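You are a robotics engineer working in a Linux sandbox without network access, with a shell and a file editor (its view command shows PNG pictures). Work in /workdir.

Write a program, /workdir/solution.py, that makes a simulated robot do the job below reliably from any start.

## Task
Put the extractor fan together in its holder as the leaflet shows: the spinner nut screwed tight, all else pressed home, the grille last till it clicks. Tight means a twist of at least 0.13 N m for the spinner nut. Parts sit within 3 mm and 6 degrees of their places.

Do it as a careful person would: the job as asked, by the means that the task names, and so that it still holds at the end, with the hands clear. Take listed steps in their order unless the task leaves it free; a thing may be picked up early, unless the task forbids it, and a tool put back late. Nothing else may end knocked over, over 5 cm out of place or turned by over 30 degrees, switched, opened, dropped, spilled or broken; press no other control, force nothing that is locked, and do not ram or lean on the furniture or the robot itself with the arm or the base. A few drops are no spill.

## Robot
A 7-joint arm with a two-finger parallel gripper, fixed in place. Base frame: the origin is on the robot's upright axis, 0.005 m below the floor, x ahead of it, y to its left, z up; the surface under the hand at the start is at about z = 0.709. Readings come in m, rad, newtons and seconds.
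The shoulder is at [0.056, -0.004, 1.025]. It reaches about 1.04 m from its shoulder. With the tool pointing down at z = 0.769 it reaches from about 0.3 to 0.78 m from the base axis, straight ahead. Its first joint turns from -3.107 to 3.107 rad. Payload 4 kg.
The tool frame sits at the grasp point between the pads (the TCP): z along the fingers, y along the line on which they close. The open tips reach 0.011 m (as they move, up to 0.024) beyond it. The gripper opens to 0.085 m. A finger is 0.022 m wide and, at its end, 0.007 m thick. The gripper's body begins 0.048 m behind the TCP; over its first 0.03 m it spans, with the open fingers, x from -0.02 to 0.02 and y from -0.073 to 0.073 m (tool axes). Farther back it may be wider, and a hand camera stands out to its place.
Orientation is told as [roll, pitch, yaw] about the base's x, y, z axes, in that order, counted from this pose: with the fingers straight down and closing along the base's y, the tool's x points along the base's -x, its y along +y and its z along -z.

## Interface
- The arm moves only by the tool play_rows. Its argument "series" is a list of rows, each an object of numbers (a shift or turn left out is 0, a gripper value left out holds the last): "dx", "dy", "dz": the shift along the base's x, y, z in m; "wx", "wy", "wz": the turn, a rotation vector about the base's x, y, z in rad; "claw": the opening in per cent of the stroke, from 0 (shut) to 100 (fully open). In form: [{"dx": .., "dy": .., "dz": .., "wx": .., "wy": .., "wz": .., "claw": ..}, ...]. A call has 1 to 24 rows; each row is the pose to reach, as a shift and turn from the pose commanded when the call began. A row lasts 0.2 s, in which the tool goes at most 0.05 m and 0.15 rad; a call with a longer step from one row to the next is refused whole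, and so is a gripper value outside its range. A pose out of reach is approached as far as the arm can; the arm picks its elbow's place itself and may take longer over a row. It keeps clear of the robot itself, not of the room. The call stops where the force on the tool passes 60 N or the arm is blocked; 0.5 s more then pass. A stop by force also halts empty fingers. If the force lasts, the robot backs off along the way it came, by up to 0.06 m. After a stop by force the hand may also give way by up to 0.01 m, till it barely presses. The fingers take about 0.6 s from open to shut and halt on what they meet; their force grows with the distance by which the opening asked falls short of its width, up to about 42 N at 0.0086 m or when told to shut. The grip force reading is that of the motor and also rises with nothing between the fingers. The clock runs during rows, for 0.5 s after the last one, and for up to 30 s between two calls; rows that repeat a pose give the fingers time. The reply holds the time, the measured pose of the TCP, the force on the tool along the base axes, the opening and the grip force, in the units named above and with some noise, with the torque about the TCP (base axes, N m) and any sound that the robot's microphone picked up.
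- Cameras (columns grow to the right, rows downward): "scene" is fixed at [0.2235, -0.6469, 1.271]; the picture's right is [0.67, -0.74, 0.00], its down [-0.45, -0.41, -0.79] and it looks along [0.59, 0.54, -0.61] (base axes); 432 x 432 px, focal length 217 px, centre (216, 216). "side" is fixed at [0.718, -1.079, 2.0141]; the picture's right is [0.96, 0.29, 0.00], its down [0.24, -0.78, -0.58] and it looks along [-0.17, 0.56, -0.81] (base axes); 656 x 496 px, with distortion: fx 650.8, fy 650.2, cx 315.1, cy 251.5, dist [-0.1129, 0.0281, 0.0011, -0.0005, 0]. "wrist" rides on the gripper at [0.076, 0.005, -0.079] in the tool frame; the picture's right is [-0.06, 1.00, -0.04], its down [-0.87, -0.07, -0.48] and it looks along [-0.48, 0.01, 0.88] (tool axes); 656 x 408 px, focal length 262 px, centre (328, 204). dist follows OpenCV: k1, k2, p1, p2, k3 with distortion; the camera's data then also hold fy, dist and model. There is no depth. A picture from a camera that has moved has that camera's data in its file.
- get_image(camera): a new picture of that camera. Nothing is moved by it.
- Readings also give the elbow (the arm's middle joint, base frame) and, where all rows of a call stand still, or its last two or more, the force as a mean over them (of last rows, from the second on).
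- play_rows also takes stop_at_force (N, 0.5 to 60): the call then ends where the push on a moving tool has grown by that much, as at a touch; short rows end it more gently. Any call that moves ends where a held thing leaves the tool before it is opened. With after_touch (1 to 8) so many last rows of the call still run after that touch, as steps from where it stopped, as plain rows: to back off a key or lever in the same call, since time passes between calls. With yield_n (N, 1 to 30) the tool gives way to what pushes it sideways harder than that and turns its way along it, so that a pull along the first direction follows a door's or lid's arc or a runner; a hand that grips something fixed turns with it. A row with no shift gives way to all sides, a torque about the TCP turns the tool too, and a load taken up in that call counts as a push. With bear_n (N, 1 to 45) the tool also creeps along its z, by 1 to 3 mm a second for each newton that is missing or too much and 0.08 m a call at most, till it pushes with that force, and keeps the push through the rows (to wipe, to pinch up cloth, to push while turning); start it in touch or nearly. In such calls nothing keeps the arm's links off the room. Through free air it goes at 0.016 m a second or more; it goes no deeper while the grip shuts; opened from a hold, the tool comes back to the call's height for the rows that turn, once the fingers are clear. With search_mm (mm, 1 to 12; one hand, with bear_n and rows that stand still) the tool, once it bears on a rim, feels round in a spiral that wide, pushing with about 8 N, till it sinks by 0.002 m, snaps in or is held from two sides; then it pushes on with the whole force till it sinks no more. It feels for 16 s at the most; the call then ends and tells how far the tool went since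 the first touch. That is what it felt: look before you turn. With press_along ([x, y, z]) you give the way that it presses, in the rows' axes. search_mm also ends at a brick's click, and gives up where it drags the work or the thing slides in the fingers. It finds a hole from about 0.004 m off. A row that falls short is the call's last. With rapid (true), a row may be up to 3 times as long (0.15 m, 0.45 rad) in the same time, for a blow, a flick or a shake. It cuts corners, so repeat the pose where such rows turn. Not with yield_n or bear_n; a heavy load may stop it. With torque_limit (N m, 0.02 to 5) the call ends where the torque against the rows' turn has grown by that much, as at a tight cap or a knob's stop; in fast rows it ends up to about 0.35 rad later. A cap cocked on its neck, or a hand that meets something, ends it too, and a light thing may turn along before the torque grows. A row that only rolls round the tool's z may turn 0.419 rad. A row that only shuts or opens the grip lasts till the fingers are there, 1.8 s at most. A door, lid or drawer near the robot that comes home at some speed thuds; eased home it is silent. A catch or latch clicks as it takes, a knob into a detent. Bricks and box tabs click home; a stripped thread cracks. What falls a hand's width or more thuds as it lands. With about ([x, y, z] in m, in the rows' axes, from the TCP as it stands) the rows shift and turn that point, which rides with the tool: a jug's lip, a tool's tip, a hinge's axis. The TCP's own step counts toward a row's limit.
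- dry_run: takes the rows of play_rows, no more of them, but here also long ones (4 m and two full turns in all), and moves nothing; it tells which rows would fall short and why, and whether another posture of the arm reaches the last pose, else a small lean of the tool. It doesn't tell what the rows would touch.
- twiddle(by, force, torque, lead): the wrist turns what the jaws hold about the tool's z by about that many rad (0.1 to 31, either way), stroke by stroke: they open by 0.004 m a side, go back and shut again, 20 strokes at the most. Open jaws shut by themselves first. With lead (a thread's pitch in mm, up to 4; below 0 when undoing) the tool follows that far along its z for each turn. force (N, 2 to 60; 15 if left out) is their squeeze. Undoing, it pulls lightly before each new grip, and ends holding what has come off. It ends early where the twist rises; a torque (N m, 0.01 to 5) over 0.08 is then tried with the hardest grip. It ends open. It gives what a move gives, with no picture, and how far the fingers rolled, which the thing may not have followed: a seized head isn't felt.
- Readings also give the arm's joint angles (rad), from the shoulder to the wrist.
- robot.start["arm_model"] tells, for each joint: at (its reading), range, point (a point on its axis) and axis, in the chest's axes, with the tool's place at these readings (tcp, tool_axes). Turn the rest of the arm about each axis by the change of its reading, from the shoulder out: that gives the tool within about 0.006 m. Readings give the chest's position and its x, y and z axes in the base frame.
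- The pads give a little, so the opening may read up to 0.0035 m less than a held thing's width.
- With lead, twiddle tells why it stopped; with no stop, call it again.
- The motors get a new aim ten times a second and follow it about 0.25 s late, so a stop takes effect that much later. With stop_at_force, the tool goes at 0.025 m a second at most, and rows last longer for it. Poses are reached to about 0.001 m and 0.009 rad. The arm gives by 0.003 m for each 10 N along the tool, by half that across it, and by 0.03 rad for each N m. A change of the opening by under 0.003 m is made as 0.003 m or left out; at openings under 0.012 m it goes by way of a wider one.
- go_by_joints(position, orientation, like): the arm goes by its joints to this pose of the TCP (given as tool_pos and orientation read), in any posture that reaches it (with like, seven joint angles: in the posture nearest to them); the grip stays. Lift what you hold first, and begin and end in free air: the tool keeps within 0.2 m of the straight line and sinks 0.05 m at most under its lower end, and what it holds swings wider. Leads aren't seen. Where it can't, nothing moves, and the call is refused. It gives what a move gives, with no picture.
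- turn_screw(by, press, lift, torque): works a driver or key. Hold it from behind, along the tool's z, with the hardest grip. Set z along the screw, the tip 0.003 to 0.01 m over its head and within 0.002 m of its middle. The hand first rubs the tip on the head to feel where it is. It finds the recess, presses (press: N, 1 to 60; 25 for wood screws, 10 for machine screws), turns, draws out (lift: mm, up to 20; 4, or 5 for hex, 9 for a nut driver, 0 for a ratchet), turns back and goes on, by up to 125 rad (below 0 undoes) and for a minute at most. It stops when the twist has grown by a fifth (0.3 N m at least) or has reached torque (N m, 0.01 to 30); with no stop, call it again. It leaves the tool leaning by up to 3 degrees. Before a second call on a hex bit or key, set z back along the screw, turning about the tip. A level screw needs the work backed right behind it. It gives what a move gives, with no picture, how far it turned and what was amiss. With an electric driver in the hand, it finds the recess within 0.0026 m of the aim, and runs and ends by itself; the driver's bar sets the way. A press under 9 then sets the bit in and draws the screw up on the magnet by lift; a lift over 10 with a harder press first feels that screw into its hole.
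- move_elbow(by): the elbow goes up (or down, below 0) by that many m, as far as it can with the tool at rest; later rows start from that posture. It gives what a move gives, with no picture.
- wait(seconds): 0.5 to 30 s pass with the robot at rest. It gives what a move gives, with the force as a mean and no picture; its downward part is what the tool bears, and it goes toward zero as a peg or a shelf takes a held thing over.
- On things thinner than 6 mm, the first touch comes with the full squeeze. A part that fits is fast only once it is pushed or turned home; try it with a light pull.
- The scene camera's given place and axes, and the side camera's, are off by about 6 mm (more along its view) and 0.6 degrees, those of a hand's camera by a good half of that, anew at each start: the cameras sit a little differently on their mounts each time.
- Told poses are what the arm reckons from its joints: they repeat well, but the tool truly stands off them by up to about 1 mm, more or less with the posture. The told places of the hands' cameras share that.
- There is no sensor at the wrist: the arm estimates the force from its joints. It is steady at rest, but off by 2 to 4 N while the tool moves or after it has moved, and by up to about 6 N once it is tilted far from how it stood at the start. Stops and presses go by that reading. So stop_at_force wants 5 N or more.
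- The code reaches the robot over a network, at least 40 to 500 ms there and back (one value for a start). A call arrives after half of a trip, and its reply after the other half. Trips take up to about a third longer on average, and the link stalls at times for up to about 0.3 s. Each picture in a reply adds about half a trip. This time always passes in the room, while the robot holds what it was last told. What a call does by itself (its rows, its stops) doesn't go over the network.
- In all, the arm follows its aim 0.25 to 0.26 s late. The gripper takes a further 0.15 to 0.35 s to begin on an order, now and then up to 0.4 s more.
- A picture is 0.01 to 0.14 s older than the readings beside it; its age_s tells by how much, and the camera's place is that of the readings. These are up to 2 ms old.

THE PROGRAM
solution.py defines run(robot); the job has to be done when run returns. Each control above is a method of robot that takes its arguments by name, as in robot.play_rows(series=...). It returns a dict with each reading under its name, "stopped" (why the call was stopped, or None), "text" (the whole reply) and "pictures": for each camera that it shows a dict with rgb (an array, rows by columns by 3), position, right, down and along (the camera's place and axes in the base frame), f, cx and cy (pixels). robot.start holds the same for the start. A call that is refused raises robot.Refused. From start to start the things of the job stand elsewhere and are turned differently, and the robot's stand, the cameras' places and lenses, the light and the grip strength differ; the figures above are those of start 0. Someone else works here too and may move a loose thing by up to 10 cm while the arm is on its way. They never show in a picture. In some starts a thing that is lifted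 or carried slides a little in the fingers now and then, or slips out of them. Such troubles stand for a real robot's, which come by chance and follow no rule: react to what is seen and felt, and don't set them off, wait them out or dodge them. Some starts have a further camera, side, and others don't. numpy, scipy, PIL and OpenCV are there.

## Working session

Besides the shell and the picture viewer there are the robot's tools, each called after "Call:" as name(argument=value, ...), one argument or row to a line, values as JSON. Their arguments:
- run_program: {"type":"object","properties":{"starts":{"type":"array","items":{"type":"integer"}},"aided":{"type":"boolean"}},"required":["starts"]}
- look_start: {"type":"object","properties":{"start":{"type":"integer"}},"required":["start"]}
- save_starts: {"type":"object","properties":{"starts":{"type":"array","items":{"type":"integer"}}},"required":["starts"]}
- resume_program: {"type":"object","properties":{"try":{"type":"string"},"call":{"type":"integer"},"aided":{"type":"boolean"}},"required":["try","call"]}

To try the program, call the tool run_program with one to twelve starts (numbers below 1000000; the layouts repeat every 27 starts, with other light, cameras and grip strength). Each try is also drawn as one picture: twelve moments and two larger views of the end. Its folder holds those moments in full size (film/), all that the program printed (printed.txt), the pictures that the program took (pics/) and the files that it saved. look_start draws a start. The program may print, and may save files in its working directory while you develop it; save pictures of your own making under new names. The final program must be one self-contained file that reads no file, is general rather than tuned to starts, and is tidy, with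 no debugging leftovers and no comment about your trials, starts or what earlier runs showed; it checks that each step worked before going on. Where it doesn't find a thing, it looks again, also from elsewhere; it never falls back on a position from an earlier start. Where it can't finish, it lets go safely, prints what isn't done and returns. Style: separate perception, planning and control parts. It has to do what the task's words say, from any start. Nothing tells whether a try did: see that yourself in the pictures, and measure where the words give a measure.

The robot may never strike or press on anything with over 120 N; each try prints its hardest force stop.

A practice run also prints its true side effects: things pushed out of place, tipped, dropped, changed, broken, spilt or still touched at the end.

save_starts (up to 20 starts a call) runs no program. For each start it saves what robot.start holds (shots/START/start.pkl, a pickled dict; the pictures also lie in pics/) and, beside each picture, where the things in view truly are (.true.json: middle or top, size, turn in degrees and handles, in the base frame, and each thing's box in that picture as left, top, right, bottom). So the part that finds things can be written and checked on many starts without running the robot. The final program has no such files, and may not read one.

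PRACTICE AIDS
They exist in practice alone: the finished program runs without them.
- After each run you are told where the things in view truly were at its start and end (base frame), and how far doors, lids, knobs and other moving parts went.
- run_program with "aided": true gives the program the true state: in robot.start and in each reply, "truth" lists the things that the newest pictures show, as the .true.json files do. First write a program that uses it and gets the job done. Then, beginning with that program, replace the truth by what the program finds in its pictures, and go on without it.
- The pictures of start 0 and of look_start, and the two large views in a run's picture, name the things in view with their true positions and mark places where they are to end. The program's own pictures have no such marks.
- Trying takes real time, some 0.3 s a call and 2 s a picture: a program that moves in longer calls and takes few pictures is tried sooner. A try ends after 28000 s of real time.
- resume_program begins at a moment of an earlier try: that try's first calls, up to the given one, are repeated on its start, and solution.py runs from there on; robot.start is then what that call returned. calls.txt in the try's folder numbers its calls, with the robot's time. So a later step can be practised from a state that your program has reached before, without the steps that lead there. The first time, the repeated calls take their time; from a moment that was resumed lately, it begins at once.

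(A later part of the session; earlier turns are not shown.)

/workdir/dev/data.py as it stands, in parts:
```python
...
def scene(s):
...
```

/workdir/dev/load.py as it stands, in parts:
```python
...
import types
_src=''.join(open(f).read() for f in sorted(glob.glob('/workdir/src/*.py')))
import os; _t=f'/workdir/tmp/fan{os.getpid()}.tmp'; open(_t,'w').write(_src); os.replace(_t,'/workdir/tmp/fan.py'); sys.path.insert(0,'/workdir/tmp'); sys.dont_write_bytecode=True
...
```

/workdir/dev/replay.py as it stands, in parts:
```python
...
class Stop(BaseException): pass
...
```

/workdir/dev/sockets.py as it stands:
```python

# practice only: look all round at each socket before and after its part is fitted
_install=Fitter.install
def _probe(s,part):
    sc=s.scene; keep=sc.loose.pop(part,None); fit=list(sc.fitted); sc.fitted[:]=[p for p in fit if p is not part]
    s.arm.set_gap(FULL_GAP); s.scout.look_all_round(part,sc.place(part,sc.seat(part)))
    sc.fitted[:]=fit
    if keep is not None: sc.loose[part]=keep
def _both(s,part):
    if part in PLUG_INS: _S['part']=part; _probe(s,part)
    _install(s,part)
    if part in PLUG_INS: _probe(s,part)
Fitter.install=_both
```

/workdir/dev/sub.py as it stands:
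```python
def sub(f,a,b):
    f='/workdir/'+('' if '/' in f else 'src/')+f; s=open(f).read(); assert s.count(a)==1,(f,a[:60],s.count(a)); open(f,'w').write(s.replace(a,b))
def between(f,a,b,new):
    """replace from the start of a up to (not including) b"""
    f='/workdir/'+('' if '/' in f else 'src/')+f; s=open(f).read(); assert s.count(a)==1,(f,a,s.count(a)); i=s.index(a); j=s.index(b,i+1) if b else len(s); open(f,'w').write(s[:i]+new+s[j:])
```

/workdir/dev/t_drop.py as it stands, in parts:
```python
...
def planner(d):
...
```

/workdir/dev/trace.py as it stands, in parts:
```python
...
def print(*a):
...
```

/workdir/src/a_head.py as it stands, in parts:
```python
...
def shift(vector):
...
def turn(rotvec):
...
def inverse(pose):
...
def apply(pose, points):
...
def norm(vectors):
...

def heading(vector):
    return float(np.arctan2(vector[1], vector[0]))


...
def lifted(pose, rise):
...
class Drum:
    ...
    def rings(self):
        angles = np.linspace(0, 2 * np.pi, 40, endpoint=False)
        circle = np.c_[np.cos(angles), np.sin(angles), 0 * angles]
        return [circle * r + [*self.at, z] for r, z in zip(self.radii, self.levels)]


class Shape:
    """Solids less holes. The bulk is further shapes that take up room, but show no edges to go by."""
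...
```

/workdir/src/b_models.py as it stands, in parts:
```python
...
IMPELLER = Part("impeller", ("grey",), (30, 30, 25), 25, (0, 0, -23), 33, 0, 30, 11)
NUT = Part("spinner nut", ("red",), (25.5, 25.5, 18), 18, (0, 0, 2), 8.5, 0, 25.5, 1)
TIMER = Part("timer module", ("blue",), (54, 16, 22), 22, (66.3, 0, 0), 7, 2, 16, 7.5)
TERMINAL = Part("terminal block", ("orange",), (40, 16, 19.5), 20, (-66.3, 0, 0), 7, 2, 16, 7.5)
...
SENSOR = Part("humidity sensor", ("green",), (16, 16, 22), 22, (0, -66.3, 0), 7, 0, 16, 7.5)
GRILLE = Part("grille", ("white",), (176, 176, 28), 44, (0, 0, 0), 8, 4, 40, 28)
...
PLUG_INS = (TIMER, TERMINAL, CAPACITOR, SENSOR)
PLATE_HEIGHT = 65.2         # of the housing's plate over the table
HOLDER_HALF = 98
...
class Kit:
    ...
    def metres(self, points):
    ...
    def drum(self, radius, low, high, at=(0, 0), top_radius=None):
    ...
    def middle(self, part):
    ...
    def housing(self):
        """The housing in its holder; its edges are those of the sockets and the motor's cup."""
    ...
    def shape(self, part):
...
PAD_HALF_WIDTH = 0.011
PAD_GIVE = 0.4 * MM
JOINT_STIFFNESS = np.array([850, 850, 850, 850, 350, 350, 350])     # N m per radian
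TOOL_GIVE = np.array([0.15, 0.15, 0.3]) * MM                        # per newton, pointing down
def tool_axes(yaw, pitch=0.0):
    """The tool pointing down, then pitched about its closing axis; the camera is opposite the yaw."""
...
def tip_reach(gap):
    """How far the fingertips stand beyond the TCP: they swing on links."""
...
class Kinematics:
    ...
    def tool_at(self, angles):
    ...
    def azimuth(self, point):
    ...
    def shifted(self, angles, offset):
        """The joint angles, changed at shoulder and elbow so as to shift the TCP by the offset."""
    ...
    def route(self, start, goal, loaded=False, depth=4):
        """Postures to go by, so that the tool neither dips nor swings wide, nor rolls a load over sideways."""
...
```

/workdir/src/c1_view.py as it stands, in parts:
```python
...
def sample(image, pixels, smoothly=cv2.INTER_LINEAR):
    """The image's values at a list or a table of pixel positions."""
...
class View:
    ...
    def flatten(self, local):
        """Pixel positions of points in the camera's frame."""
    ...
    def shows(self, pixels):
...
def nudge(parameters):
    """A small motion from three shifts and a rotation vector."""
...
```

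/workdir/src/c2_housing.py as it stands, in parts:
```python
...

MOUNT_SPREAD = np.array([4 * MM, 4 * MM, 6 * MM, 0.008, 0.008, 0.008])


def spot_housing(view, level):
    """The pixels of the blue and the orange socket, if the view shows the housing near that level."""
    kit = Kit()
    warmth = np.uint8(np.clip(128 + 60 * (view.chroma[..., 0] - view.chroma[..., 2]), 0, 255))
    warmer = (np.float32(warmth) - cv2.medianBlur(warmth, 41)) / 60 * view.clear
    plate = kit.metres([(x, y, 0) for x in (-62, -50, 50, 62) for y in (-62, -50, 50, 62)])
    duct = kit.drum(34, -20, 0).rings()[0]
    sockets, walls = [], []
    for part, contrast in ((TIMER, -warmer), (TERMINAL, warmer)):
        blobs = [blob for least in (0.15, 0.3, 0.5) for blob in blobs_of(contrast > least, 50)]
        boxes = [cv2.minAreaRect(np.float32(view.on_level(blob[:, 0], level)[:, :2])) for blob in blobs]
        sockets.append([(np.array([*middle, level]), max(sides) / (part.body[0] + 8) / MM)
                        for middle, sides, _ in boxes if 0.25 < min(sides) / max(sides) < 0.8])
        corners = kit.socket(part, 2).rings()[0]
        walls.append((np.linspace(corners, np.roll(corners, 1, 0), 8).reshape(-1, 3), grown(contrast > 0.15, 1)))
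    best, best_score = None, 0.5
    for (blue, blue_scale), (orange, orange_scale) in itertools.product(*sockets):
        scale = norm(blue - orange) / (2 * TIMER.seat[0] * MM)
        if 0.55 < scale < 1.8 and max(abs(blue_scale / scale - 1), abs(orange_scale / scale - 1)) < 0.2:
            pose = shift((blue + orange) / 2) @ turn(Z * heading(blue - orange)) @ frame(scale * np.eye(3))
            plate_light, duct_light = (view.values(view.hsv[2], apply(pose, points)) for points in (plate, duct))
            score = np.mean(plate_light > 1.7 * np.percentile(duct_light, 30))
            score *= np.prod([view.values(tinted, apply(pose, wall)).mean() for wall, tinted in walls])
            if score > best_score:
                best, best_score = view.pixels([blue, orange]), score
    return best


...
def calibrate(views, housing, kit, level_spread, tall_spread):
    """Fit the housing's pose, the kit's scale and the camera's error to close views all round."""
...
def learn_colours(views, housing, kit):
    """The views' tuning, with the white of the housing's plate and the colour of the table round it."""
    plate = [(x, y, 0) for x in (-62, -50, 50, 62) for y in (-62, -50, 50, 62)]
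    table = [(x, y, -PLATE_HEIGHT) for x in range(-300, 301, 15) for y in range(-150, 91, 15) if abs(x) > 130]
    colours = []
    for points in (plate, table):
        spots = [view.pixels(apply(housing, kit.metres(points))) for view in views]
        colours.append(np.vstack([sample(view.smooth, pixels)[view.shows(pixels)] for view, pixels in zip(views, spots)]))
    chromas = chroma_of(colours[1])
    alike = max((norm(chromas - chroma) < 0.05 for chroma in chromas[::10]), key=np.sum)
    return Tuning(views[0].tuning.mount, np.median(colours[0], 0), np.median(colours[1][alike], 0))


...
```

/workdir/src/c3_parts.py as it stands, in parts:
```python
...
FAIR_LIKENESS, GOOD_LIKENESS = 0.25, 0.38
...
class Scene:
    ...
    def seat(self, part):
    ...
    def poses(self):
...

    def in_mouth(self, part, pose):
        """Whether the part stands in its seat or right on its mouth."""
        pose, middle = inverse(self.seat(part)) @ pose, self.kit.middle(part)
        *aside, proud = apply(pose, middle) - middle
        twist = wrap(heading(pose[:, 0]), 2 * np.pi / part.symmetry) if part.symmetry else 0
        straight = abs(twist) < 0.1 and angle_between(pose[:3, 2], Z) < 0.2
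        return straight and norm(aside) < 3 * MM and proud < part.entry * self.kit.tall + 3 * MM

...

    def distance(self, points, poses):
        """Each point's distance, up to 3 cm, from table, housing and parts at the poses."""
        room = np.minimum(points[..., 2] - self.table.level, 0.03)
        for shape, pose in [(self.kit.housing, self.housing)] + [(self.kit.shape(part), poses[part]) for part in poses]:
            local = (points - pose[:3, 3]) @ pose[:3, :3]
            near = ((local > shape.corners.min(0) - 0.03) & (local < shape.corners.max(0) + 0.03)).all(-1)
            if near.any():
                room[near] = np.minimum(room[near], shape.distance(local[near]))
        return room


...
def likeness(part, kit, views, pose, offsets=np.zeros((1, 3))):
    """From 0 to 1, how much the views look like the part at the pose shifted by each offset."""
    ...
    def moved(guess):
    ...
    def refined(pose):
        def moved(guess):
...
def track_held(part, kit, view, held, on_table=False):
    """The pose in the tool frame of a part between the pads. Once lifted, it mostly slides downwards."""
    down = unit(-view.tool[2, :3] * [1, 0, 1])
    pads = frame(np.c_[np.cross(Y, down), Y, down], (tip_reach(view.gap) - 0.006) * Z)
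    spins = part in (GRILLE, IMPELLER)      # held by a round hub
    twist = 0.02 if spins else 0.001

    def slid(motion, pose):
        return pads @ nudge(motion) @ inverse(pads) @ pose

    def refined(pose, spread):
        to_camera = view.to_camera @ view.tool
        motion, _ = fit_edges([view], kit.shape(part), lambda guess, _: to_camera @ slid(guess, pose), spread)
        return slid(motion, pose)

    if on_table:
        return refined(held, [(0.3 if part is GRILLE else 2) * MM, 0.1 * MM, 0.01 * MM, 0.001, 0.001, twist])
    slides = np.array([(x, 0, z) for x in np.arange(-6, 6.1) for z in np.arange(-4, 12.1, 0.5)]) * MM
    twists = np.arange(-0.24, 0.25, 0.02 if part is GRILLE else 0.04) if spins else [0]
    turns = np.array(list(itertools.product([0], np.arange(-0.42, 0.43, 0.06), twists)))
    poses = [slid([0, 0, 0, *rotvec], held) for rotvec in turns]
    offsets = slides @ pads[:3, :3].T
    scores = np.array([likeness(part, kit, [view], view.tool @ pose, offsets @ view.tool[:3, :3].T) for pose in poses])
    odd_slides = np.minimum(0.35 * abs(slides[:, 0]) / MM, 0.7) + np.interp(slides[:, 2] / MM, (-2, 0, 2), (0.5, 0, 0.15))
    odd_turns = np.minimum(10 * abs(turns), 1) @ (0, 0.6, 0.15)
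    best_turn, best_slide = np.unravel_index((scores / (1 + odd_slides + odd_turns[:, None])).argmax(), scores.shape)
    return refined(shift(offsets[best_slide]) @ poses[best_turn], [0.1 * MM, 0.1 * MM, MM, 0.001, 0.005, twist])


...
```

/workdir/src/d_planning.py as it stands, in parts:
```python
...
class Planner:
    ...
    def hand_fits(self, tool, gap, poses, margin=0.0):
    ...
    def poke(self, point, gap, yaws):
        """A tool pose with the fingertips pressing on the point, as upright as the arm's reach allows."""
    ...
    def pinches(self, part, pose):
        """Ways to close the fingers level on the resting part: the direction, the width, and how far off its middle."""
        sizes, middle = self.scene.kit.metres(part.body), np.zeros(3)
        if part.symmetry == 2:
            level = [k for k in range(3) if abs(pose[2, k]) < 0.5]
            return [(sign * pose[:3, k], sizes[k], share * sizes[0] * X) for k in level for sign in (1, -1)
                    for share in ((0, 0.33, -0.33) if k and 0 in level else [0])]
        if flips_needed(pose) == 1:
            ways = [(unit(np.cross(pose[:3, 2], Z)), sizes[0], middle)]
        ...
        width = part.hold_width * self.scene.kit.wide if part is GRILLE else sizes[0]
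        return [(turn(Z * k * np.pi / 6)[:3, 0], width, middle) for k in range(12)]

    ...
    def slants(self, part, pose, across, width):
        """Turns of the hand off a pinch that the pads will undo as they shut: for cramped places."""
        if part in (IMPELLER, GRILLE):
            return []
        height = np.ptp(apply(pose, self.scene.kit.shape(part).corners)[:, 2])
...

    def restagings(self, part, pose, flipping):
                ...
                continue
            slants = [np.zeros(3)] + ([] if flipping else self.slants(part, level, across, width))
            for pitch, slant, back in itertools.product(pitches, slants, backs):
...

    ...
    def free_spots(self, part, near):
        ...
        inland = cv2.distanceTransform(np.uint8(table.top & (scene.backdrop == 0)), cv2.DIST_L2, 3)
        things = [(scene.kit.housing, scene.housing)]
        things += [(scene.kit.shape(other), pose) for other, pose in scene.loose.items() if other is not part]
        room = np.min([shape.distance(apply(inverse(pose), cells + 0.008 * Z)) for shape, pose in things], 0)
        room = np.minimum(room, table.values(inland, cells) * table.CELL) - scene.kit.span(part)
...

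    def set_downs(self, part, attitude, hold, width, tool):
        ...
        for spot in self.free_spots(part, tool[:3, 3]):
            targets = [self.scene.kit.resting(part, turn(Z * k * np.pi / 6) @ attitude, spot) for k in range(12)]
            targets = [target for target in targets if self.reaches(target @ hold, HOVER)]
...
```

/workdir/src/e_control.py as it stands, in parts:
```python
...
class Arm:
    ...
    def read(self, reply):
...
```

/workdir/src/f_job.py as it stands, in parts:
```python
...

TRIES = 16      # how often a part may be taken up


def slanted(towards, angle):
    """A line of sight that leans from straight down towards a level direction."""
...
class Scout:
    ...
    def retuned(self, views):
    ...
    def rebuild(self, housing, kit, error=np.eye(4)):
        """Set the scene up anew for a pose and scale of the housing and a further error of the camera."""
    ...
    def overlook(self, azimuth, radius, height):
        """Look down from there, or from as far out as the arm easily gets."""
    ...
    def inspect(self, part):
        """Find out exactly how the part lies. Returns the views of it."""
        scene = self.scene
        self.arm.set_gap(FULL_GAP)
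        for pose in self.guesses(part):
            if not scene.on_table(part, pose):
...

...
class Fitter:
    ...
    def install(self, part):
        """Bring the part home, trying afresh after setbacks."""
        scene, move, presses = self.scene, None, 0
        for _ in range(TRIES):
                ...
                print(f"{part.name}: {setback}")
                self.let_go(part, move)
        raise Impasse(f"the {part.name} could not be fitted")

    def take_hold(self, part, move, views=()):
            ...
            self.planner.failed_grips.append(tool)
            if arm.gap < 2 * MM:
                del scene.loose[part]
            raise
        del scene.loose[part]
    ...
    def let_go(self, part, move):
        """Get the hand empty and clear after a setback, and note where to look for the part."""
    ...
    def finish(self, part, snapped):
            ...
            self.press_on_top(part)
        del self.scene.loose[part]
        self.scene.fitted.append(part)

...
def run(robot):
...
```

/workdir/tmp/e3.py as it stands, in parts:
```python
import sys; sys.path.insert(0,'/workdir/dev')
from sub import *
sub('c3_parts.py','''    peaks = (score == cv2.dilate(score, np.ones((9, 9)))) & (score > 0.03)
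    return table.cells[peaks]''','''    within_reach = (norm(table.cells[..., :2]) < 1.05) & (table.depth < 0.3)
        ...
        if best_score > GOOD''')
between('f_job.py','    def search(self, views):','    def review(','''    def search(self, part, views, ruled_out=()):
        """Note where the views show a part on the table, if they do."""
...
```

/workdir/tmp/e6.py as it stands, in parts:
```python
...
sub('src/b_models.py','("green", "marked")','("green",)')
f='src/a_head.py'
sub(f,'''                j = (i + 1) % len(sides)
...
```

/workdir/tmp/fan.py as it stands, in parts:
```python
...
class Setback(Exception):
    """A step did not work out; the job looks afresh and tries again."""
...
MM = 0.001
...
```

```bash
cd /workdir && export OMP_NUM_THREADS=1 OPENBLAS_NUM_THREADS=1 && cat > tmp/e4.py <<'E'
import sys; sys.path.insert(0,'/workdir/dev')
from sub import *
sub('f_job.py','scene, move, presses = self.scene, None, 0','scene, move, presses, misses = self.scene, None, 0, 0')
sub('f_job.py','''                self.let_go(part, move)
''','''                misses = misses + 1 if self.held is None else 0
                self.let_go(part, move)
                if misses % 3 == 2:
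                    scene.forget(part)
''')
sub('f_job.py','''        """Bring the part home, trying afresh after setbacks."""''','''        """Bring the part home. After a setback look at it again; if it keeps eluding the hand, search anew."""''')
sub('f_job.py','''            if arm.gap < 2 * MM:
                del scene.loose[part]
''','''            if arm.gap < 2 * MM:
                scene.forget(part)
''')
sub('f_job.py','''            del self.scene.loose[part]
            raise Setback("its seat''','''            self.scene.forget(part)
            raise Setback("its seat''')
sub('c3_parts.py','''    def in_mouth(self''','''    def forget(self, part):
        self.loose.pop(part, None)

    def in_mouth(self''')
E
python3 tmp/e4.py; for n in 100 110 120; do echo $n $(cat src/*.py | awk -v n=$n 'length>n' | wc -l); done; grep -n '.\{117,\}' src/*.py | cut -c5-
```

```text
100 165
110 65
120 16
b_models.py:100:            return Shape([self.drum(20, 11, 25), self.drum(20, 0, 11), self.drum(20, 25, 36), self.drum(2.7, 36, 70)])
b_models.py:108:            return Shape([self.drum(12.8, 0, 12.8), self.drum(12.6, 12.8, 18, top_radius=7.2)], [self.drum(3.2, 0, 12)])
b_models.py:110:            return Shape([self.drum(7.9, 0, 20), self.drum(7.9, 20, 21.2, top_radius=6.8), self.drum(4.7, 21.2, 22)])
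b_models.py:216:        return angles if abs(pitch) > 0.2 and (np.abs(angles) < self.limits - (0, 0, 0, 0, 0.2, 0.06, 0.35)).all() else None
b_models.py:238:            step = slopes @ np.linalg.solve(slopes.T @ slopes + 3e-3 * np.eye(3), goal - self.tool_at(angles)[:3, 3])
c1_view.py:5:HUES = {"blue": (221, 22, 0.38), "orange": (28, 17, 0.42), "red": (0, 18, 0.38)}    # middle, spread, least saturation
c1_view.py:145:        slopes = np.array([norm(cv2.addWeighted(right, np.cos(a), down, np.sin(a), 0)) for a in np.arange(8) * np.pi / 8])
c1_view.py:194:            step = np.linalg.solve(weighted @ slopes + np.eye(len(spread)), weighted @ offsets - parameters / spread)
c2_housing.py:45:        errors = [view.flatten(apply(inverse(view.camera @ nudge(guess[5:])), points)) - pixels for view, pixels in spots]
c2_housing.py:75:        colours.append(np.vstack([sample(view.smooth, pixels)[view.shows(pixels)] for view, pixels in zip(views, spots)]))
c3_parts.py:6:MARKED = {TIMER: (Y, -Y, Z, -Z), TERMINAL: (Y, -Y, Z, -Z), SENSOR: (Z, -Z)}     # which face is the top, only a mark tells
c3_parts.py:77:        for shape, pose in [(self.kit.housing, self.housing)] + [(self.kit.shape(part), poses[part]) for part in poses]:
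c3_parts.py:187:    return score < 0.6 * FAIR_LIKENESS or norm(apply(seen, kit.middle(part)) - apply(pose, kit.middle(part))) > tolerance
c3_parts.py:336:    scores = np.array([likeness(part, kit, [view], view.tool @ pose, offsets @ view.tool[:3, :3].T) for pose in poses])
c3_parts.py:337:    odd_slides = np.minimum(0.35 * abs(slides[:, 0]) / MM, 0.7) + np.interp(slides[:, 2] / MM, (-2, 0, 2), (0.5, 0, 0.15))
c3_parts.py:339:    best_turn, best_slide = np.unravel_index((scores / (1 + odd_slides + odd_turns[:, None])).argmax(), scores.shape)
c3_parts.py:350:    guess, support = fit_edges([view], scene.kit.housing, lambda guess, _: view.to_camera @ moved(guess), (0.3 * MM, 0.3 * MM, 0.003))
d_planning.py:64:            stops = [joints] + [self.kinematics.shifted(joints + s * (end - joints), rise * Z) for s in shares] + [end]
d_planning.py:65:            postures = [angles for leg in zip(stops, stops[1:]) for angles in self.kinematics.route(*leg, load is not None)]
d_planning.py:76:        for yaw, pitch in itertools.product(np.arange(24) * np.pi / 12 if yaws is None else yaws, np.arange(-0.5, 0.85, 0.1)):
d_planning.py:96:            tool = shift(point) @ tool_axes(yaw, pitch) @ shift((np.sign(pitch) * PAD_HALF_WIDTH, 0, PAD_GIVE - tip_reach(gap)))
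d_planning.py:102:        """The first of the fewest moves that get a loose part into its seat. One that lies askew goes by the table."""
d_planning.py:142:        seats = [self.scene.seat(part) @ turn(Z * angle) for angle in np.linspace(0, 2 * np.pi, part.symmetry or 12, endpoint=False)]
d_planning.py:143:        for lean, lengthwise in itertools.product((0, 0.15, 0.3, 0.45) if part is not NUT else [0], range(1 + boxy)):
d_planning.py:168:        """Ways to close the fingers level on the resting part: the direction, the width, and how far off its middle."""
d_planning.py:186:            floor = part.hold_above * kit.tall if part in (IMPELLER, GRILLE) else (kit.shape(part).corners @ up).min()
d_planning.py:187:            least = floor + 2 * MM + PAD_HALF_WIDTH * abs(axes[:, 0] @ up) + (width / 2 + 0.013) * abs(axes[:, 1] @ up)
d_planning.py:214:                approach = self.hold_for(part, to_part @ axes[:3, :3], width, aside, (level[2, :3], attitude[2, :3]))
d_planning.py:241:        costs = norm(cells[:, :2] - near[:2]) + 5 * np.maximum(0.06 - room, 0) + 3 * np.maximum(abs(radius - 0.5) - 0.1, 0)
e_control.py:76:        """One move by the joints; if the robot finds no way, its two halves, and a short rest in a straight line."""
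f_job.py:66:                self.overviews = [view] + [self.overlook(heading(offset) + aside / out, out, height) for aside in (-0.085, 0.085)]
f_job.py:80:        pose = self.planner.poke(point, 0, arm.kinematics.azimuth(point) + np.pi + np.array([0, 0.7, -0.7, 1.5, -1.5]))
f_job.py:97:        for spin, pitch, distance in ((-2.2, 0, 0.19), (-1.1, 0.5, 0.14), (0, 0, 0.15), (1.1, -0.1, 0.19), (2.2, 0.4, 0.14)):
f_job.py:106:            self.rebuild(*calibrate(self.retuned(close), self.scene.housing, self.scene.kit, level_spread, tall_spread))
f_job.py:352:        if (part is NUT and askew) or not (in_reach and planner.hand_fits(lifted(home, 1.5 * MM), arm.gap, scene.poses())):
```

```bash
cd /workdir && export OMP_NUM_THREADS=1 OPENBLAS_NUM_THREADS=1 && cat > tmp/e5.py <<'E'
import sys; sys.path.insert(0,'/workdir/dev')
from sub import *
f='b_models.py'
sub(f,'''            return Shape([self.drum(20, 11, 25), self.drum(20, 0, 11), self.drum(20, 25, 36), self.drum(2.7, 36, 70)])
''','''            band, shaft = self.drum(20, 11, 25), self.drum(2.7, 36, 70)
            return Shape([band, self.drum(20, 0, 11), self.drum(20, 25, 36), shaft])
''')
sub(f,'''            return Shape([self.drum(12.8, 0, 12.8), self.drum(12.6, 12.8, 18, top_radius=7.2)], [self.drum(3.2, 0, 12)])
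''','''            cone = self.drum(12.6, 12.8, 18, top_radius=7.2)
            return Shape([self.drum(12.8, 0, 12.8), cone], [self.drum(3.2, 0, 12)])
''')
sub(f,'''            return Shape([self.drum(7.9, 0, 20), self.drum(7.9, 20, 21.2, top_radius=6.8), self.drum(4.7, 21.2, 22)])
''','''            bevel, dot = self.drum(7.9, 20, 21.2, top_radius=6.8), self.drum(4.7, 21.2, 22)
            return Shape([self.drum(7.9, 0, 20), bevel, dot])
''')
sub(f,'''        return angles if abs(pitch) > 0.2 and (np.abs(angles) < self.limits - (0, 0, 0, 0, 0.2, 0.06, 0.35)).all() else None
''','''        return angles if abs(pitch) > 0.2 and (np.abs(angles) < self.limits - JOINT_MARGINS).all() else None
''')
sub(f,'''JOINT_STIFFNESS = np''','''JOINT_MARGINS = np.array([0, 0, 0, 0, 0.2, 0.06, 0.35])             # kept from the ends of their ranges
JOINT_STIFFNESS = np''')
sub(f,'''            step = slopes @ np.linalg.solve(slopes.T @ slopes + 3e-3 * np.eye(3), goal - self.tool_at(angles)[:3, 3])
''','''            error = goal - self.tool_at(angles)[:3, 3]
            step = slopes @ np.linalg.solve(slopes.T @ slopes + 3e-3 * np.eye(3), error)
''')
f='c1_view.py'
sub(f,'''HUES = {"blue": (221, 22, 0.38), "orange": (28, 17, 0.42), "red": (0, 18, 0.38)}    # middle, spread, least saturation
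''','''# For each strong colour: its hue and the spread of that in degrees, and its least saturation.
HUES = {"blue": (221, 22, 0.38), "orange": (28, 17, 0.42), "red": (0, 18, 0.38)}
''')
sub(f,'''        slopes = np.array([norm(cv2.addWeighted(right, np.cos(a), down, np.sin(a), 0)) for a in np.arange(8) * np.pi / 8])
''','''        slopes = np.array([norm(cv2.addWeighted(right, np.cos(angle), down, np.sin(angle), 0))
                           for angle in np.arange(8) * np.pi / 8])
''')
sub(f,'''            step = np.linalg.solve(weighted @ slopes + np.eye(len(spread)), weighted @ offsets - parameters / spread)
''','''            step = np.linalg.solve(weighted @ slopes + np.eye(len(spread)),
                                   weighted @ offsets - parameters / spread)
''')
f='c2_housing.py'
sub(f,'''        errors = [view.flatten(apply(inverse(view.camera @ nudge(guess[5:])), points)) - pixels for view, pixels in spots]
''','''        errors = [view.flatten(apply(inverse(view.camera @ nudge(guess[5:])), points)) - pixels
                  for view, pixels in spots]
''')
sub(f,'''        colours.append(np.vstack([sample(view.smooth, pixels)[view.shows(pixels)] for view, pixels in zip(views, spots)]))
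''','''        colours.append(np.vstack([sample(view.smooth, pixels)[view.shows(pixels)]
                                  for view, pixels in zip(views, spots)]))
''')
sub(f,'''MOUNT_SPREAD = np.array([4 * MM, 4 * MM, 6 * MM, 0.008, 0.008, 0.008])
''','''MOUNT_SPREAD = np.array([4 * MM, 4 * MM, 6 * MM, 0.008, 0.008, 0.008])      # of the camera's told pose
BARE_PLATE = [(x, y, 0) for x in (-62, -50, 50, 62) for y in (-62, -50, 50, 62)]
''')
sub(f,'''    plate = kit.metres([(x, y, 0) for x in (-62, -50, 50, 62) for y in (-62, -50, 50, 62)])
''','''    plate = kit.metres(BARE_PLATE)
''')
sub(f,'''    plate = [(x, y, 0) for x in (-62, -50, 50, 62) for y in (-62, -50, 50, 62)]
''','')
sub(f,'for points in (plate, table):','for points in (BARE_PLATE, table):')
f='c3_parts.py'
sub(f,'''MARKED = {TIMER: (Y, -Y, Z, -Z), TERMINAL: (Y, -Y, Z, -Z), SENSOR: (Z, -Z)}     # which face is the top, only a mark tells
''','''# Parts whose top only a mark tells, and the faces that may turn out to be it.
MARKED = {TIMER: (Y, -Y, Z, -Z), TERMINAL: (Y, -Y, Z, -Z), SENSOR: (Z, -Z)}
''')
sub(f,'''        for shape, pose in [(self.kit.housing, self.housing)] + [(self.kit.shape(part), poses[part]) for part in poses]:
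''','''        for shape, pose in self.things(poses):
''')
sub(f,'''    def distance(self, points, poses):''','''    def things(self, poses):
        """Shape and pose of the housing, and of the parts at the poses."""
        return [(self.kit.housing, self.housing)] + [(self.kit.shape(part), poses[part]) for part in poses]

    def distance(self, points, poses):''')
sub(f,'''    return score < 0.6 * FAIR_LIKENESS or norm(apply(seen, kit.middle(part)) - apply(pose, kit.middle(part))) > tolerance
''','''    off = norm(apply(seen, kit.middle(part)) - apply(pose, kit.middle(part)))
    return score < 0.6 * FAIR_LIKENESS or off > tolerance
''')
between(f,'    scores = np.array([likeness(part, kit, [view], view.tool @ pose','    return refined(shift(offsets[best_slide])','''    scores = np.array([likeness(part, kit, [view], view.tool @ pose, offsets @ view.tool[:3, :3].T)
                       for pose in poses])
    sideways, _, downwards = slides.T / MM
    odd_slides = np.minimum(0.35 * abs(sideways), 0.7) + np.interp(downwards, (-2, 0, 2), (0.5, 0, 0.15))
    odd_turns = np.minimum(10 * abs(turns), 1) @ (0, 0.6, 0.15)
    scores /= 1 + odd_slides + odd_turns[:, None]
    best_turn, best_slide = np.unravel_index(scores.argmax(), scores.shape)
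''')
sub(f,'''lambda guess, _: view.to_camera @ moved(guess), (0.3 * MM, 0.3 * MM, 0.003))''','''lambda guess, _: view.to_camera @ moved(guess),
                               (0.3 * MM, 0.3 * MM, 0.003))''')
f='d_planning.py'
sub(f,'''            stops = [joints] + [self.kinematics.shifted(joints + s * (end - joints), rise * Z) for s in shares] + [end]
            postures = [angles for leg in zip(stops, stops[1:]) for angles in self.kinematics.route(*leg, load is not None)]
''','''            stops = [self.kinematics.shifted(joints + share * (end - joints), rise * Z) for share in shares]
            postures = [angles for leg in zip([joints] + stops, stops + [end])
                        for angles in self.kinematics.route(*leg, loaded=load is not None)]
''')
sub(f,'''        for yaw, pitch in itertools.product(np.arange(24) * np.pi / 12 if yaws is None else yaws, np.arange(-0.5, 0.85, 0.1)):
''','''        for yaw, pitch in itertools.product(yaws or all_round(24), np.arange(-0.5, 0.85, 0.1)):
''')
sub('a_head.py','''def heading(vector):''','''def all_round(count):
    return np.linspace(0, 2 * np.pi, count, endpoint=False)


def heading(vector):''')
sub('a_head.py','np.linspace(0, 2 * np.pi, 40, endpoint=False)','all_round(40)')
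sub(f,'''            tool = shift(point) @ tool_axes(yaw, pitch) @ shift((np.sign(pitch) * PAD_HALF_WIDTH, 0, PAD_GIVE - tip_reach(gap)))
''','''            from_tips = np.sign(pitch) * PAD_HALF_WIDTH, 0, PAD_GIVE - tip_reach(gap)
            tool = shift(point) @ tool_axes(yaw, pitch) @ shift(from_tips)
''')
sub(f,'''"""The first of the fewest moves that get a loose part into its seat. One that lies askew goes by the table."""''','''"""The first of the fewest moves that get a part into its seat: by way of the table if it lies askew."""''')
sub(f,'np.linspace(0, 2 * np.pi, part.symmetry or 12, endpoint=False)','all_round(part.symmetry or 12)')
sub(f,'''        for lean, lengthwise in itertools.product((0, 0.15, 0.3, 0.45) if part is not NUT else [0], range(1 + boxy)):
''','''        leans = [0] if part is NUT else (0, 0.15, 0.3, 0.45)
        for lean, lengthwise in itertools.product(leans, range(1 + boxy)):
''')
sub(f,'the direction, the width, and how far off its middle."""','direction, width, and how far off its middle."""')
sub(f,'''            floor = part.hold_above * kit.tall if part in (IMPELLER, GRILLE) else (kit.shape(part).corners @ up).min()
            least = floor + 2 * MM + PAD_HALF_WIDTH * abs(axes[:, 0] @ up) + (width / 2 + 0.013) * abs(axes[:, 1] @ up)
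            tips = tips + up * max(0.0, least - tips @ up)
''','''            lowest = (kit.shape(part).corners @ up).min()
            floor = part.hold_above * kit.tall if part in HELD_BY_HUB else lowest
            overhang = PAD_HALF_WIDTH * abs(axes[:, 0] @ up) + (width / 2 + 0.013) * abs(axes[:, 1] @ up)
            tips = tips + up * max(0.0, floor + 2 * MM + overhang - tips @ up)
''')
sub('b_models.py','PLATE_HEIGHT = 65.2','HELD_BY_HUB = (IMPELLER, GRILLE)\nPLATE_HEIGHT = 65.2')
sub(f,'if part in (IMPELLER, GRILLE):\n            return []','if part in HELD_BY_HUB:\n            return []')
sub('c3_parts.py','spins = part in (GRILLE, IMPELLER)      # held by a round hub','spins = part in HELD_BY_HUB')
sub(f,'''            slants = [np.zeros(3)] +''','''            ups = level[2, :3], attitude[2, :3]
            slants = [np.zeros(3)] +''')
sub(f,'width, aside, (level[2, :3], attitude[2, :3]))\n                approach = approach @ shift(-back * Z)','width, aside, ups) @ shift(-back * Z)')
sub(f,'''        things = [(scene.kit.housing, scene.housing)]
        things += [(scene.kit.shape(other), pose) for other, pose in scene.loose.items() if other is not part]
''','''        things = scene.things({other: pose for other, pose in scene.loose.items() if other is not part})
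''')
sub(f,'''        costs = norm(cells[:, :2] - near[:2]) + 5 * np.maximum(0.06 - room, 0) + 3 * np.maximum(abs(radius - 0.5) - 0.1, 0)
''','''        cramped, awkward = np.maximum(0.06 - room, 0), np.maximum(abs(radius - 0.5) - 0.1, 0)
        costs = norm(cells[:, :2] - near[:2]) + 5 * cramped + 3 * awkward
''')
sub(f,'[(turn(Z * k * np.pi / 6)[:3, 0], width, middle) for k in range(12)]','[(turn(Z * yaw)[:3, 0], width, middle) for yaw in all_round(12)]')
sub(f,'turn(Z * k * np.pi / 6) @ attitude, spot) for k in range(12)]','turn(Z * yaw) @ attitude, spot) for yaw in all_round(12)]')
sub('e_control.py','if the robot finds no way, its two halves, and a short rest in a straight line."""','where the robot finds no way, it is halved, and at last goes straight."""')
f='f_job.py'
sub(f,'''                self.overviews = [view] + [self.overlook(heading(offset) + aside / out, out, height) for aside in (-0.085, 0.085)]
''','''                sides = [self.overlook(heading(offset) + aside / out, out, height) for aside in (-0.085, 0.085)]
                self.overviews = [view, *sides]
''')
sub(f,'''        pose = self.planner.poke(point, 0, arm.kinematics.azimuth(point) + np.pi + np.array([0, 0.7, -0.7, 1.5, -1.5]))
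''','''        yaws = arm.kinematics.azimuth(point) + np.pi + np.array([0, 0.7, -0.7, 1.5, -1.5])
        pose = self.planner.poke(point, 0, yaws)
''')
sub(f,'((-2.2, 0, 0.19), (-1.1, 0.5, 0.14), (0, 0, 0.15), (1.1, -0.1, 0.19), (2.2, 0.4, 0.14)):','CLOSE_VIEWS:')
sub(f,'''TRIES = 16      # how often a part may be taken up
''','''TRIES = 16      # how often a part may be taken up
# The hand's spin and pitch, and the camera's distance, for the views that measure the housing.
CLOSE_VIEWS = ((-2.2, 0, 0.19), (-1.1, 0.5, 0.14), (0, 0, 0.15), (1.1, -0.1, 0.19), (2.2, 0.4, 0.14))
''')
sub(f,'''            self.rebuild(*calibrate(self.retuned(close), self.scene.housing, self.scene.kit, level_spread, tall_spread))
''','''            scene = self.scene
            self.rebuild(*calibrate(self.retuned(close), scene.housing, scene.kit, level_spread, tall_spread))
''')
sub(f,'''        if (part is NUT and askew) or not (in_reach and planner.hand_fits(lifted(home, 1.5 * MM), arm.gap, scene.poses())):
''','''        has_room = planner.hand_fits(lifted(home, 1.5 * MM), arm.gap, scene.poses())
        if (part is NUT and askew) or not (in_reach and has_room):
''')
E
python3 tmp/e5.py && bash dev/build.sh && cat src/*.py | awk 'length>116' | wc -l && cat > dev/same.py <<'E'
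"""same.py run [hook]: does the current program make the same calls as that run?"""
import sys,types,glob,numpy as np; sys.path.insert(0,'/workdir/dev')
import replay
m=types.ModuleType('cur'); sys.modules['cur']=m
code=''.join(open(f).read() for f in sorted(glob.glob('/workdir/src/*.py')))+'\n_S={}\n'+''.join(open(h).read() for h in sys.argv[2:])
exec(compile(code,'cur','exec'),m.__dict__)
def flat(x):
    if isinstance(x,dict): return [v for k in sorted(x) for v in flat(x[k])]
    if isinstance(x,(list,tuple)): return [v for y in x for v in flat(y)]
    return [] if isinstance(x,str) else [float(x)]
class R(replay.Replay):
    def __getattr__(s,name):
        g=super().__getattr__(name)
        def f(**kw):
            a,b=flat(kw),flat(s.log[s.i][1])
            if len(a)!=len(b) or (a and np.abs(np.sin((np.subtract(a,b))/2)).max()>2e-4): print('DIFF at',s.i+1,name,str(kw)[:200],str(s.log[s.i][1])[:200]); raise replay.Stop()
            return g(**kw)
        return f
r=R(sys.argv[1])
try: m.run(r)
except replay.Stop: pass
print('calls',r.i,'of',len(r.log))
E
(python3 dev/same.py 026_start157 dev/sockets.py & python3 dev/same.py 026_start141 dev/sockets.py; wait)
```

```text
2106 solution.py
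0
The fan is assembled.
calls 479 of 479
motor: it left the fingers
timer module: it left the fingers
capacitor: the fingers shut to 0.0 mm instead of 30.9 mm
capacitor: it has slid too far in the fingers
The fan is assembled.
calls 589 of 589
```

Call:
run_program(
  starts=[159,162,163,164,165,166,167,168,169],
  aided=true,
)

```text
start 159: the program ran to its end; ended at 913 s after 409 calls; force stops 0; side effects: none; picture: runs/027_start159/film.png
truly, at the start (base frame, m): capacitor middle [0.205, -0.419, 0.711], turned 155.0 degrees; humidity sensor middle [0.204, -0.645, 0.711], turned 166.0 degrees; fan motor middle [0.123, -0.595, 0.719], turned -20.0 degrees; impeller middle [0.006, -0.617, 0.712], turned 123.0 degrees; spinner nut middle [0.561, -0.193, 0.709], turned 145.0 degrees; timer module middle [0.421, -0.215, 0.708], turned -75.0 degrees; terminal block middle [0.124, -0.476, 0.708], turned -63.0 degrees; front grille middle [0.469, -0.354, 0.722], turned -92.0 degrees
truly, at the end (base frame, m): capacitor middle [0.366, -0.588, 0.775], turned -140.0 degrees; humidity sensor middle [0.284, -0.49, 0.775], turned 176.0 degrees; fan motor middle [0.325, -0.539, 0.739], turned 165.0 degrees; impeller middle [0.325, -0.539, 0.754], turned 155.0 degrees; spinner nut middle [0.325, -0.539, 0.775], turned 42.0 degrees; timer module middle [0.277, -0.581, 0.775], turned 40.0 degrees; terminal block middle [0.374, -0.498, 0.774], turned -140.0 degrees; front grille middle [0.325, -0.539, 0.786], turned -140.0 degrees; fan housing middle [0.325, -0.539, 0.736], turned -140.0 degrees; leaflet middle [0.556, -0.746, 0.838], turned -123.0 degrees

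start 162: the program ran to its end; ended at 702 s after 341 calls; force stops 0; side effects: none; picture: runs/027_start162/film.png
truly, at the start (base frame, m): capacitor middle [0.461, -0.497, 0.719], turned -134.0 degrees; humidity sensor middle [0.709, -0.288, 0.719], turned 48.0 degrees; fan motor middle [0.698, -0.527, 0.729], turned 109.0 degrees; impeller middle [0.61, -0.407, 0.72], turned 36.0 degrees; spinner nut middle [0.443, 0.103, 0.717], turned -90.0 degrees; timer module middle [0.586, 0.259, 0.717], turned 130.0 degrees; terminal block middle [0.437, -0.282, 0.718], turned -76.0 degrees; front grille middle [0.619, 0.088, 0.729], turned -105.0 degrees
truly, at the end (base frame, m): capacitor middle [0.678, -0.16, 0.781], turned -91.0 degrees; humidity sensor middle [0.543, -0.157, 0.781], turned 76.0 degrees; fan motor middle [0.611, -0.159, 0.746], turned -106.0 degrees; impeller middle [0.611, -0.159, 0.76], turned 52.0 degrees; spinner nut middle [0.611, -0.159, 0.781], turned 170.0 degrees; timer module middle [0.609, -0.226, 0.781], turned 89.0 degrees; terminal block middle [0.612, -0.091, 0.78], turned -91.0 degrees; front grille middle [0.611, -0.159, 0.791], turned -91.0 degrees; fan housing middle [0.611, -0.159, 0.744], turned -91.0 degrees; leaflet middle [0.894, -0.046, 0.848], turned -81.0 degrees

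start 163: the program ran to its end; ended at 935 s after 367 calls; force stops 0; side effects: none; picture: runs/027_start163/film.png
truly, at the start (base frame, m): capacitor middle [0.34, -0.246, 0.812], turned -87.0 degrees; humidity sensor middle [0.271, -0.282, 0.812], turned -43.0 degrees; fan motor middle [0.208, -0.545, 0.82], turned -8.0 degrees; impeller middle [0.303, -0.468, 0.814], turned -134.0 degrees; spinner nut middle [0.641, -0.21, 0.81], turned -140.0 degrees; timer module middle [0.415, -0.181, 0.808], turned -107.0 degrees; terminal block middle [0.077, -0.592, 0.808], turned -43.0 degrees; front grille middle [0.538, -0.095, 0.825], turned -32.0 degrees; fan housing middle [0.455, -0.395, 0.841], turned -128.0 degrees; leaflet middle [0.739, -0.532, 0.94], turned -133.0 degrees
truly, at the end (base frame, m): capacitor middle [0.507, -0.435, 0.885], turned -128.0 degrees; humidity sensor middle [0.404, -0.354, 0.885], turned -21.0 degrees; fan motor middle [0.456, -0.395, 0.844], turned 39.0 degrees; impeller middle [0.456, -0.395, 0.861], turned -104.0 degrees; spinner nut middle [0.456, -0.395, 0.885], turned 123.0 degrees; timer module middle [0.415, -0.446, 0.885], turned -128.0 degrees; terminal block middle [0.496, -0.343, 0.884], turned 52.0 degrees; front grille middle [0.456, -0.395, 0.897], turned -38.0 degrees; fan housing middle [0.456, -0.395, 0.841], turned -128.0 degrees; leaflet middle [0.739, -0.532, 0.94], turned -133.0 degrees

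start 164: the program ran to its end; ended at 1049 s after 456 calls; force stops 0; side effects: none; picture: runs/027_start164/film.png
truly, at the start (base frame, m): capacitor middle [0.614, -0.283, 0.836], turned 172.0 degrees; humidity sensor middle [0.421, 0.604, 0.836], turned -140.0 degrees; fan motor middle [0.457, 0.008, 0.846], turned -87.0 degrees; impeller middle [0.427, 0.268, 0.838], turned -78.0 degrees; spinner nut middle [0.519, -0.058, 0.834], turned -69.0 degrees; timer module middle [0.434, 0.422, 0.833], turned -48.0 degrees; terminal block middle [0.709, 0.014, 0.833], turned 83.0 degrees; front grille middle [0.592, 0.506, 0.849], turned -75.0 degrees
truly, at the end (base frame, m): capacitor middle [0.696, 0.196, 0.912], turned -93.0 degrees; humidity sensor middle [0.549, 0.203, 0.912], turned -173.0 degrees; fan motor middle [0.623, 0.199, 0.87], turned 117.0 degrees; impeller middle [0.623, 0.199, 0.887], turned -96.0 degrees; spinner nut middle [0.623, 0.199, 0.912], turned -45.0 degrees; timer module middle [0.619, 0.125, 0.912], turned 87.0 degrees; terminal block middle [0.626, 0.272, 0.911], turned -93.0 degrees; front grille middle [0.623, 0.199, 0.925], turned -93.0 degrees; fan housing middle [0.623, 0.199, 0.866], turned -93.0 degrees; leaflet middle [0.922, 0.258, 0.963], turned -86.0 degrees

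start 165: the program ran to its end; ended at 982 s after 401 calls; force stops 0; side effects: none; picture: runs/027_start165/film.png
truly, at the start (base frame, m): capacitor middle [0.612, -0.153, 0.765], turned -81.0 degrees; humidity sensor middle [0.275, -0.194, 0.765], turned 37.0 degrees; fan motor middle [0.087, -0.513, 0.774], turned 101.0 degrees; impeller middle [0.219, -0.32, 0.767], turned -21.0 degrees; spinner nut middle [0.245, -0.652, 0.763], turned 36.0 degrees; timer module middle [0.07, -0.611, 0.762], turned -134.0 degrees; terminal block middle [0.145, -0.394, 0.762], turned -51.0 degrees; front grille middle [0.498, -0.263, 0.777], turned 43.0 degrees; fan housing middle [0.318, -0.462, 0.793], turned -136.0 degrees
truly, at the end (base frame, m): capacitor middle [0.366, -0.512, 0.836], turned -136.0 degrees; humidity sensor middle [0.27, -0.413, 0.836], turned 21.0 degrees; fan motor middle [0.318, -0.462, 0.796], turned -167.0 degrees; impeller middle [0.318, -0.462, 0.813], turned -20.0 degrees; spinner nut middle [0.318, -0.462, 0.836], turned 161.0 degrees; timer module middle [0.268, -0.511, 0.836], turned 44.0 degrees; terminal block middle [0.368, -0.414, 0.835], turned -136.0 degrees; front grille middle [0.318, -0.462, 0.848], turned 44.0 degrees; fan housing middle [0.318, -0.462, 0.793], turned -136.0 degrees; leaflet middle [0.627, -0.646, 0.892], turned -143.0 degrees

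start 166: the program ran to its end; ended at 953 s after 394 calls; force stops 0; side effects: none; picture: runs/027_start166/film.png
truly, at the start (base frame, m): capacitor middle [0.481, -0.319, 0.678], turned -152.0 degrees; humidity sensor middle [0.477, 0.217, 0.678], turned -18.0 degrees; fan motor middle [0.479, -0.55, 0.689], turned -128.0 degrees; impeller middle [0.468, -0.4, 0.68], turned 157.0 degrees; spinner nut middle [0.553, -0.426, 0.676], turned -119.0 degrees; timer module middle [0.461, -0.091, 0.675], turned -2.0 degrees; terminal block middle [0.358, -0.472, 0.675], turned -3.0 degrees; front grille middle [0.594, 0.094, 0.69], turned -172.0 degrees; fan housing middle [0.618, -0.192, 0.705], turned -97.0 degrees; leaflet middle [0.902, -0.118, 0.799], turned -106.0 degrees
truly, at the end (base frame, m): capacitor middle [0.69, -0.2, 0.747], turned -97.0 degrees; humidity sensor middle [0.548, -0.183, 0.747], turned -56.0 degrees; fan motor middle [0.619, -0.191, 0.709], turned -58.0 degrees; impeller middle [0.619, -0.191, 0.724], turned 170.0 degrees; spinner nut middle [0.619, -0.191, 0.747], turned 164.0 degrees; timer module middle [0.611, -0.263, 0.747], turned -97.0 degrees; terminal block middle [0.627, -0.12, 0.746], turned -97.0 degrees; front grille middle [0.619, -0.191, 0.758], turned 173.0 degrees; fan housing middle [0.619, -0.191, 0.705], turned -97.0 degrees; leaflet middle [0.902, -0.118, 0.799], turned -106.0 degrees

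start 167: the program ran to its end; ended at 920 s after 410 calls; force stops 0; side effects: none; picture: runs/027_start167/film.png
truly, at the start (base frame, m): capacitor middle [0.413, 0.369, 0.913], turned -50.0 degrees; humidity sensor middle [0.313, -0.326, 0.913], turned -40.0 degrees; fan motor middle [0.532, -0.249, 0.922], turned -106.0 degrees; impeller middle [0.476, -0.381, 0.915], turned -31.0 degrees; spinner nut middle [0.446, 0.324, 0.911], turned 175.0 degrees; timer module middle [0.332, -0.151, 0.909], turned 30.0 degrees; terminal block middle [0.45, -0.173, 0.909], turned -161.0 degrees; front grille middle [0.598, 0.277, 0.925], turned 76.0 degrees; fan housing middle [0.522, -0.037, 0.942], turned -92.0 degrees
truly, at the end (base frame, m): capacitor middle [0.593, -0.041, 0.987], turned -93.0 degrees; humidity sensor middle [0.452, -0.034, 0.987], turned 16.0 degrees; fan motor middle [0.522, -0.037, 0.946], turned 84.0 degrees; impeller middle [0.522, -0.037, 0.962], turned -6.0 degrees; spinner nut middle [0.522, -0.037, 0.987], turned -121.0 degrees; timer module middle [0.519, -0.108, 0.987], turned -92.0 degrees; terminal block middle [0.525, 0.034, 0.986], turned -92.0 degrees; front grille middle [0.522, -0.037, 0.999], turned 87.0 degrees; fan housing middle [0.522, -0.037, 0.942], turned -92.0 degrees; leaflet middle [0.827, -0.121, 1.042], turned -80.0 degrees

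start 168: the program ran to its end; ended at 1591 s after 601 calls; force stops 0; side effects: none; picture: runs/027_start168/film.png
truly, at the start (base frame, m): capacitor middle [0.528, -0.011, 0.663], turned 52.0 degrees; humidity sensor middle [0.605, 0.146, 0.663], turned -146.0 degrees; fan motor middle [0.522, -0.104, 0.671], turned -121.0 degrees; impeller middle [0.687, -0.553, 0.664], turned -156.0 degrees; spinner nut middle [0.564, -0.491, 0.661], turned 6.0 degrees; timer module middle [0.802, -0.325, 0.66], turned 113.0 degrees; terminal block middle [0.52, -0.564, 0.66], turned -127.0 degrees; front grille middle [0.746, 0.05, 0.673], turned 127.0 degrees
truly, at the end (base frame, m): capacitor middle [0.775, -0.214, 0.724], turned 84.0 degrees; humidity sensor middle [0.655, -0.2, 0.724], turned 177.0 degrees; fan motor middle [0.715, -0.207, 0.69], turned 132.0 degrees; impeller middle [0.715, -0.207, 0.704], turned -54.0 degrees; spinner nut middle [0.715, -0.207, 0.725], turned -88.0 degrees; timer module middle [0.709, -0.267, 0.724], turned 84.0 degrees; terminal block middle [0.721, -0.147, 0.723], turned 84.0 degrees; front grille middle [0.715, -0.207, 0.735], turned 84.0 degrees; fan housing middle [0.715, -0.207, 0.687], turned -96.0 degrees; leaflet middle [1.048, -0.196, 0.775], turned -86.0 degrees

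start 169: the program ran to its end; ended at 931 s after 414 calls; force stops 1, the hardest at 60 N; side effects: none; picture: runs/027_start169/film.png
truly, at the start (base frame, m): capacitor middle [0.24, 0.43, 0.707], turned 103.0 degrees; humidity sensor middle [0.276, 0.307, 0.707], turned -141.0 degrees; fan motor middle [0.427, 0.235, 0.715], turned -41.0 degrees; impeller middle [0.584, 0.216, 0.709], turned 76.0 degrees; spinner nut middle [0.478, 0.142, 0.705], turned 122.0 degrees; timer module middle [0.143, 0.52, 0.704], turned 75.0 degrees; terminal block middle [0.642, 0.125, 0.704], turned -63.0 degrees; front grille middle [0.364, 0.57, 0.718], turned 113.0 degrees
truly, at the end (base frame, m): capacitor middle [0.495, 0.415, 0.771], turned 136.0 degrees; humidity sensor middle [0.41, 0.327, 0.771], turned -137.0 degrees; fan motor middle [0.452, 0.371, 0.736], turned -21.0 degrees; impeller middle [0.452, 0.371, 0.75], turned 102.0 degrees; timer module middle [0.497, 0.329, 0.771], turned -44.0 degrees; terminal block middle [0.408, 0.413, 0.77], turned 136.0 degrees; front grille middle [0.452, 0.371, 0.782], turned 136.0 degrees; fan housing middle [0.452, 0.371, 0.733], turned -44.0 degrees; leaflet middle [0.697, 0.484, 0.814], turned -39.0 degrees
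```

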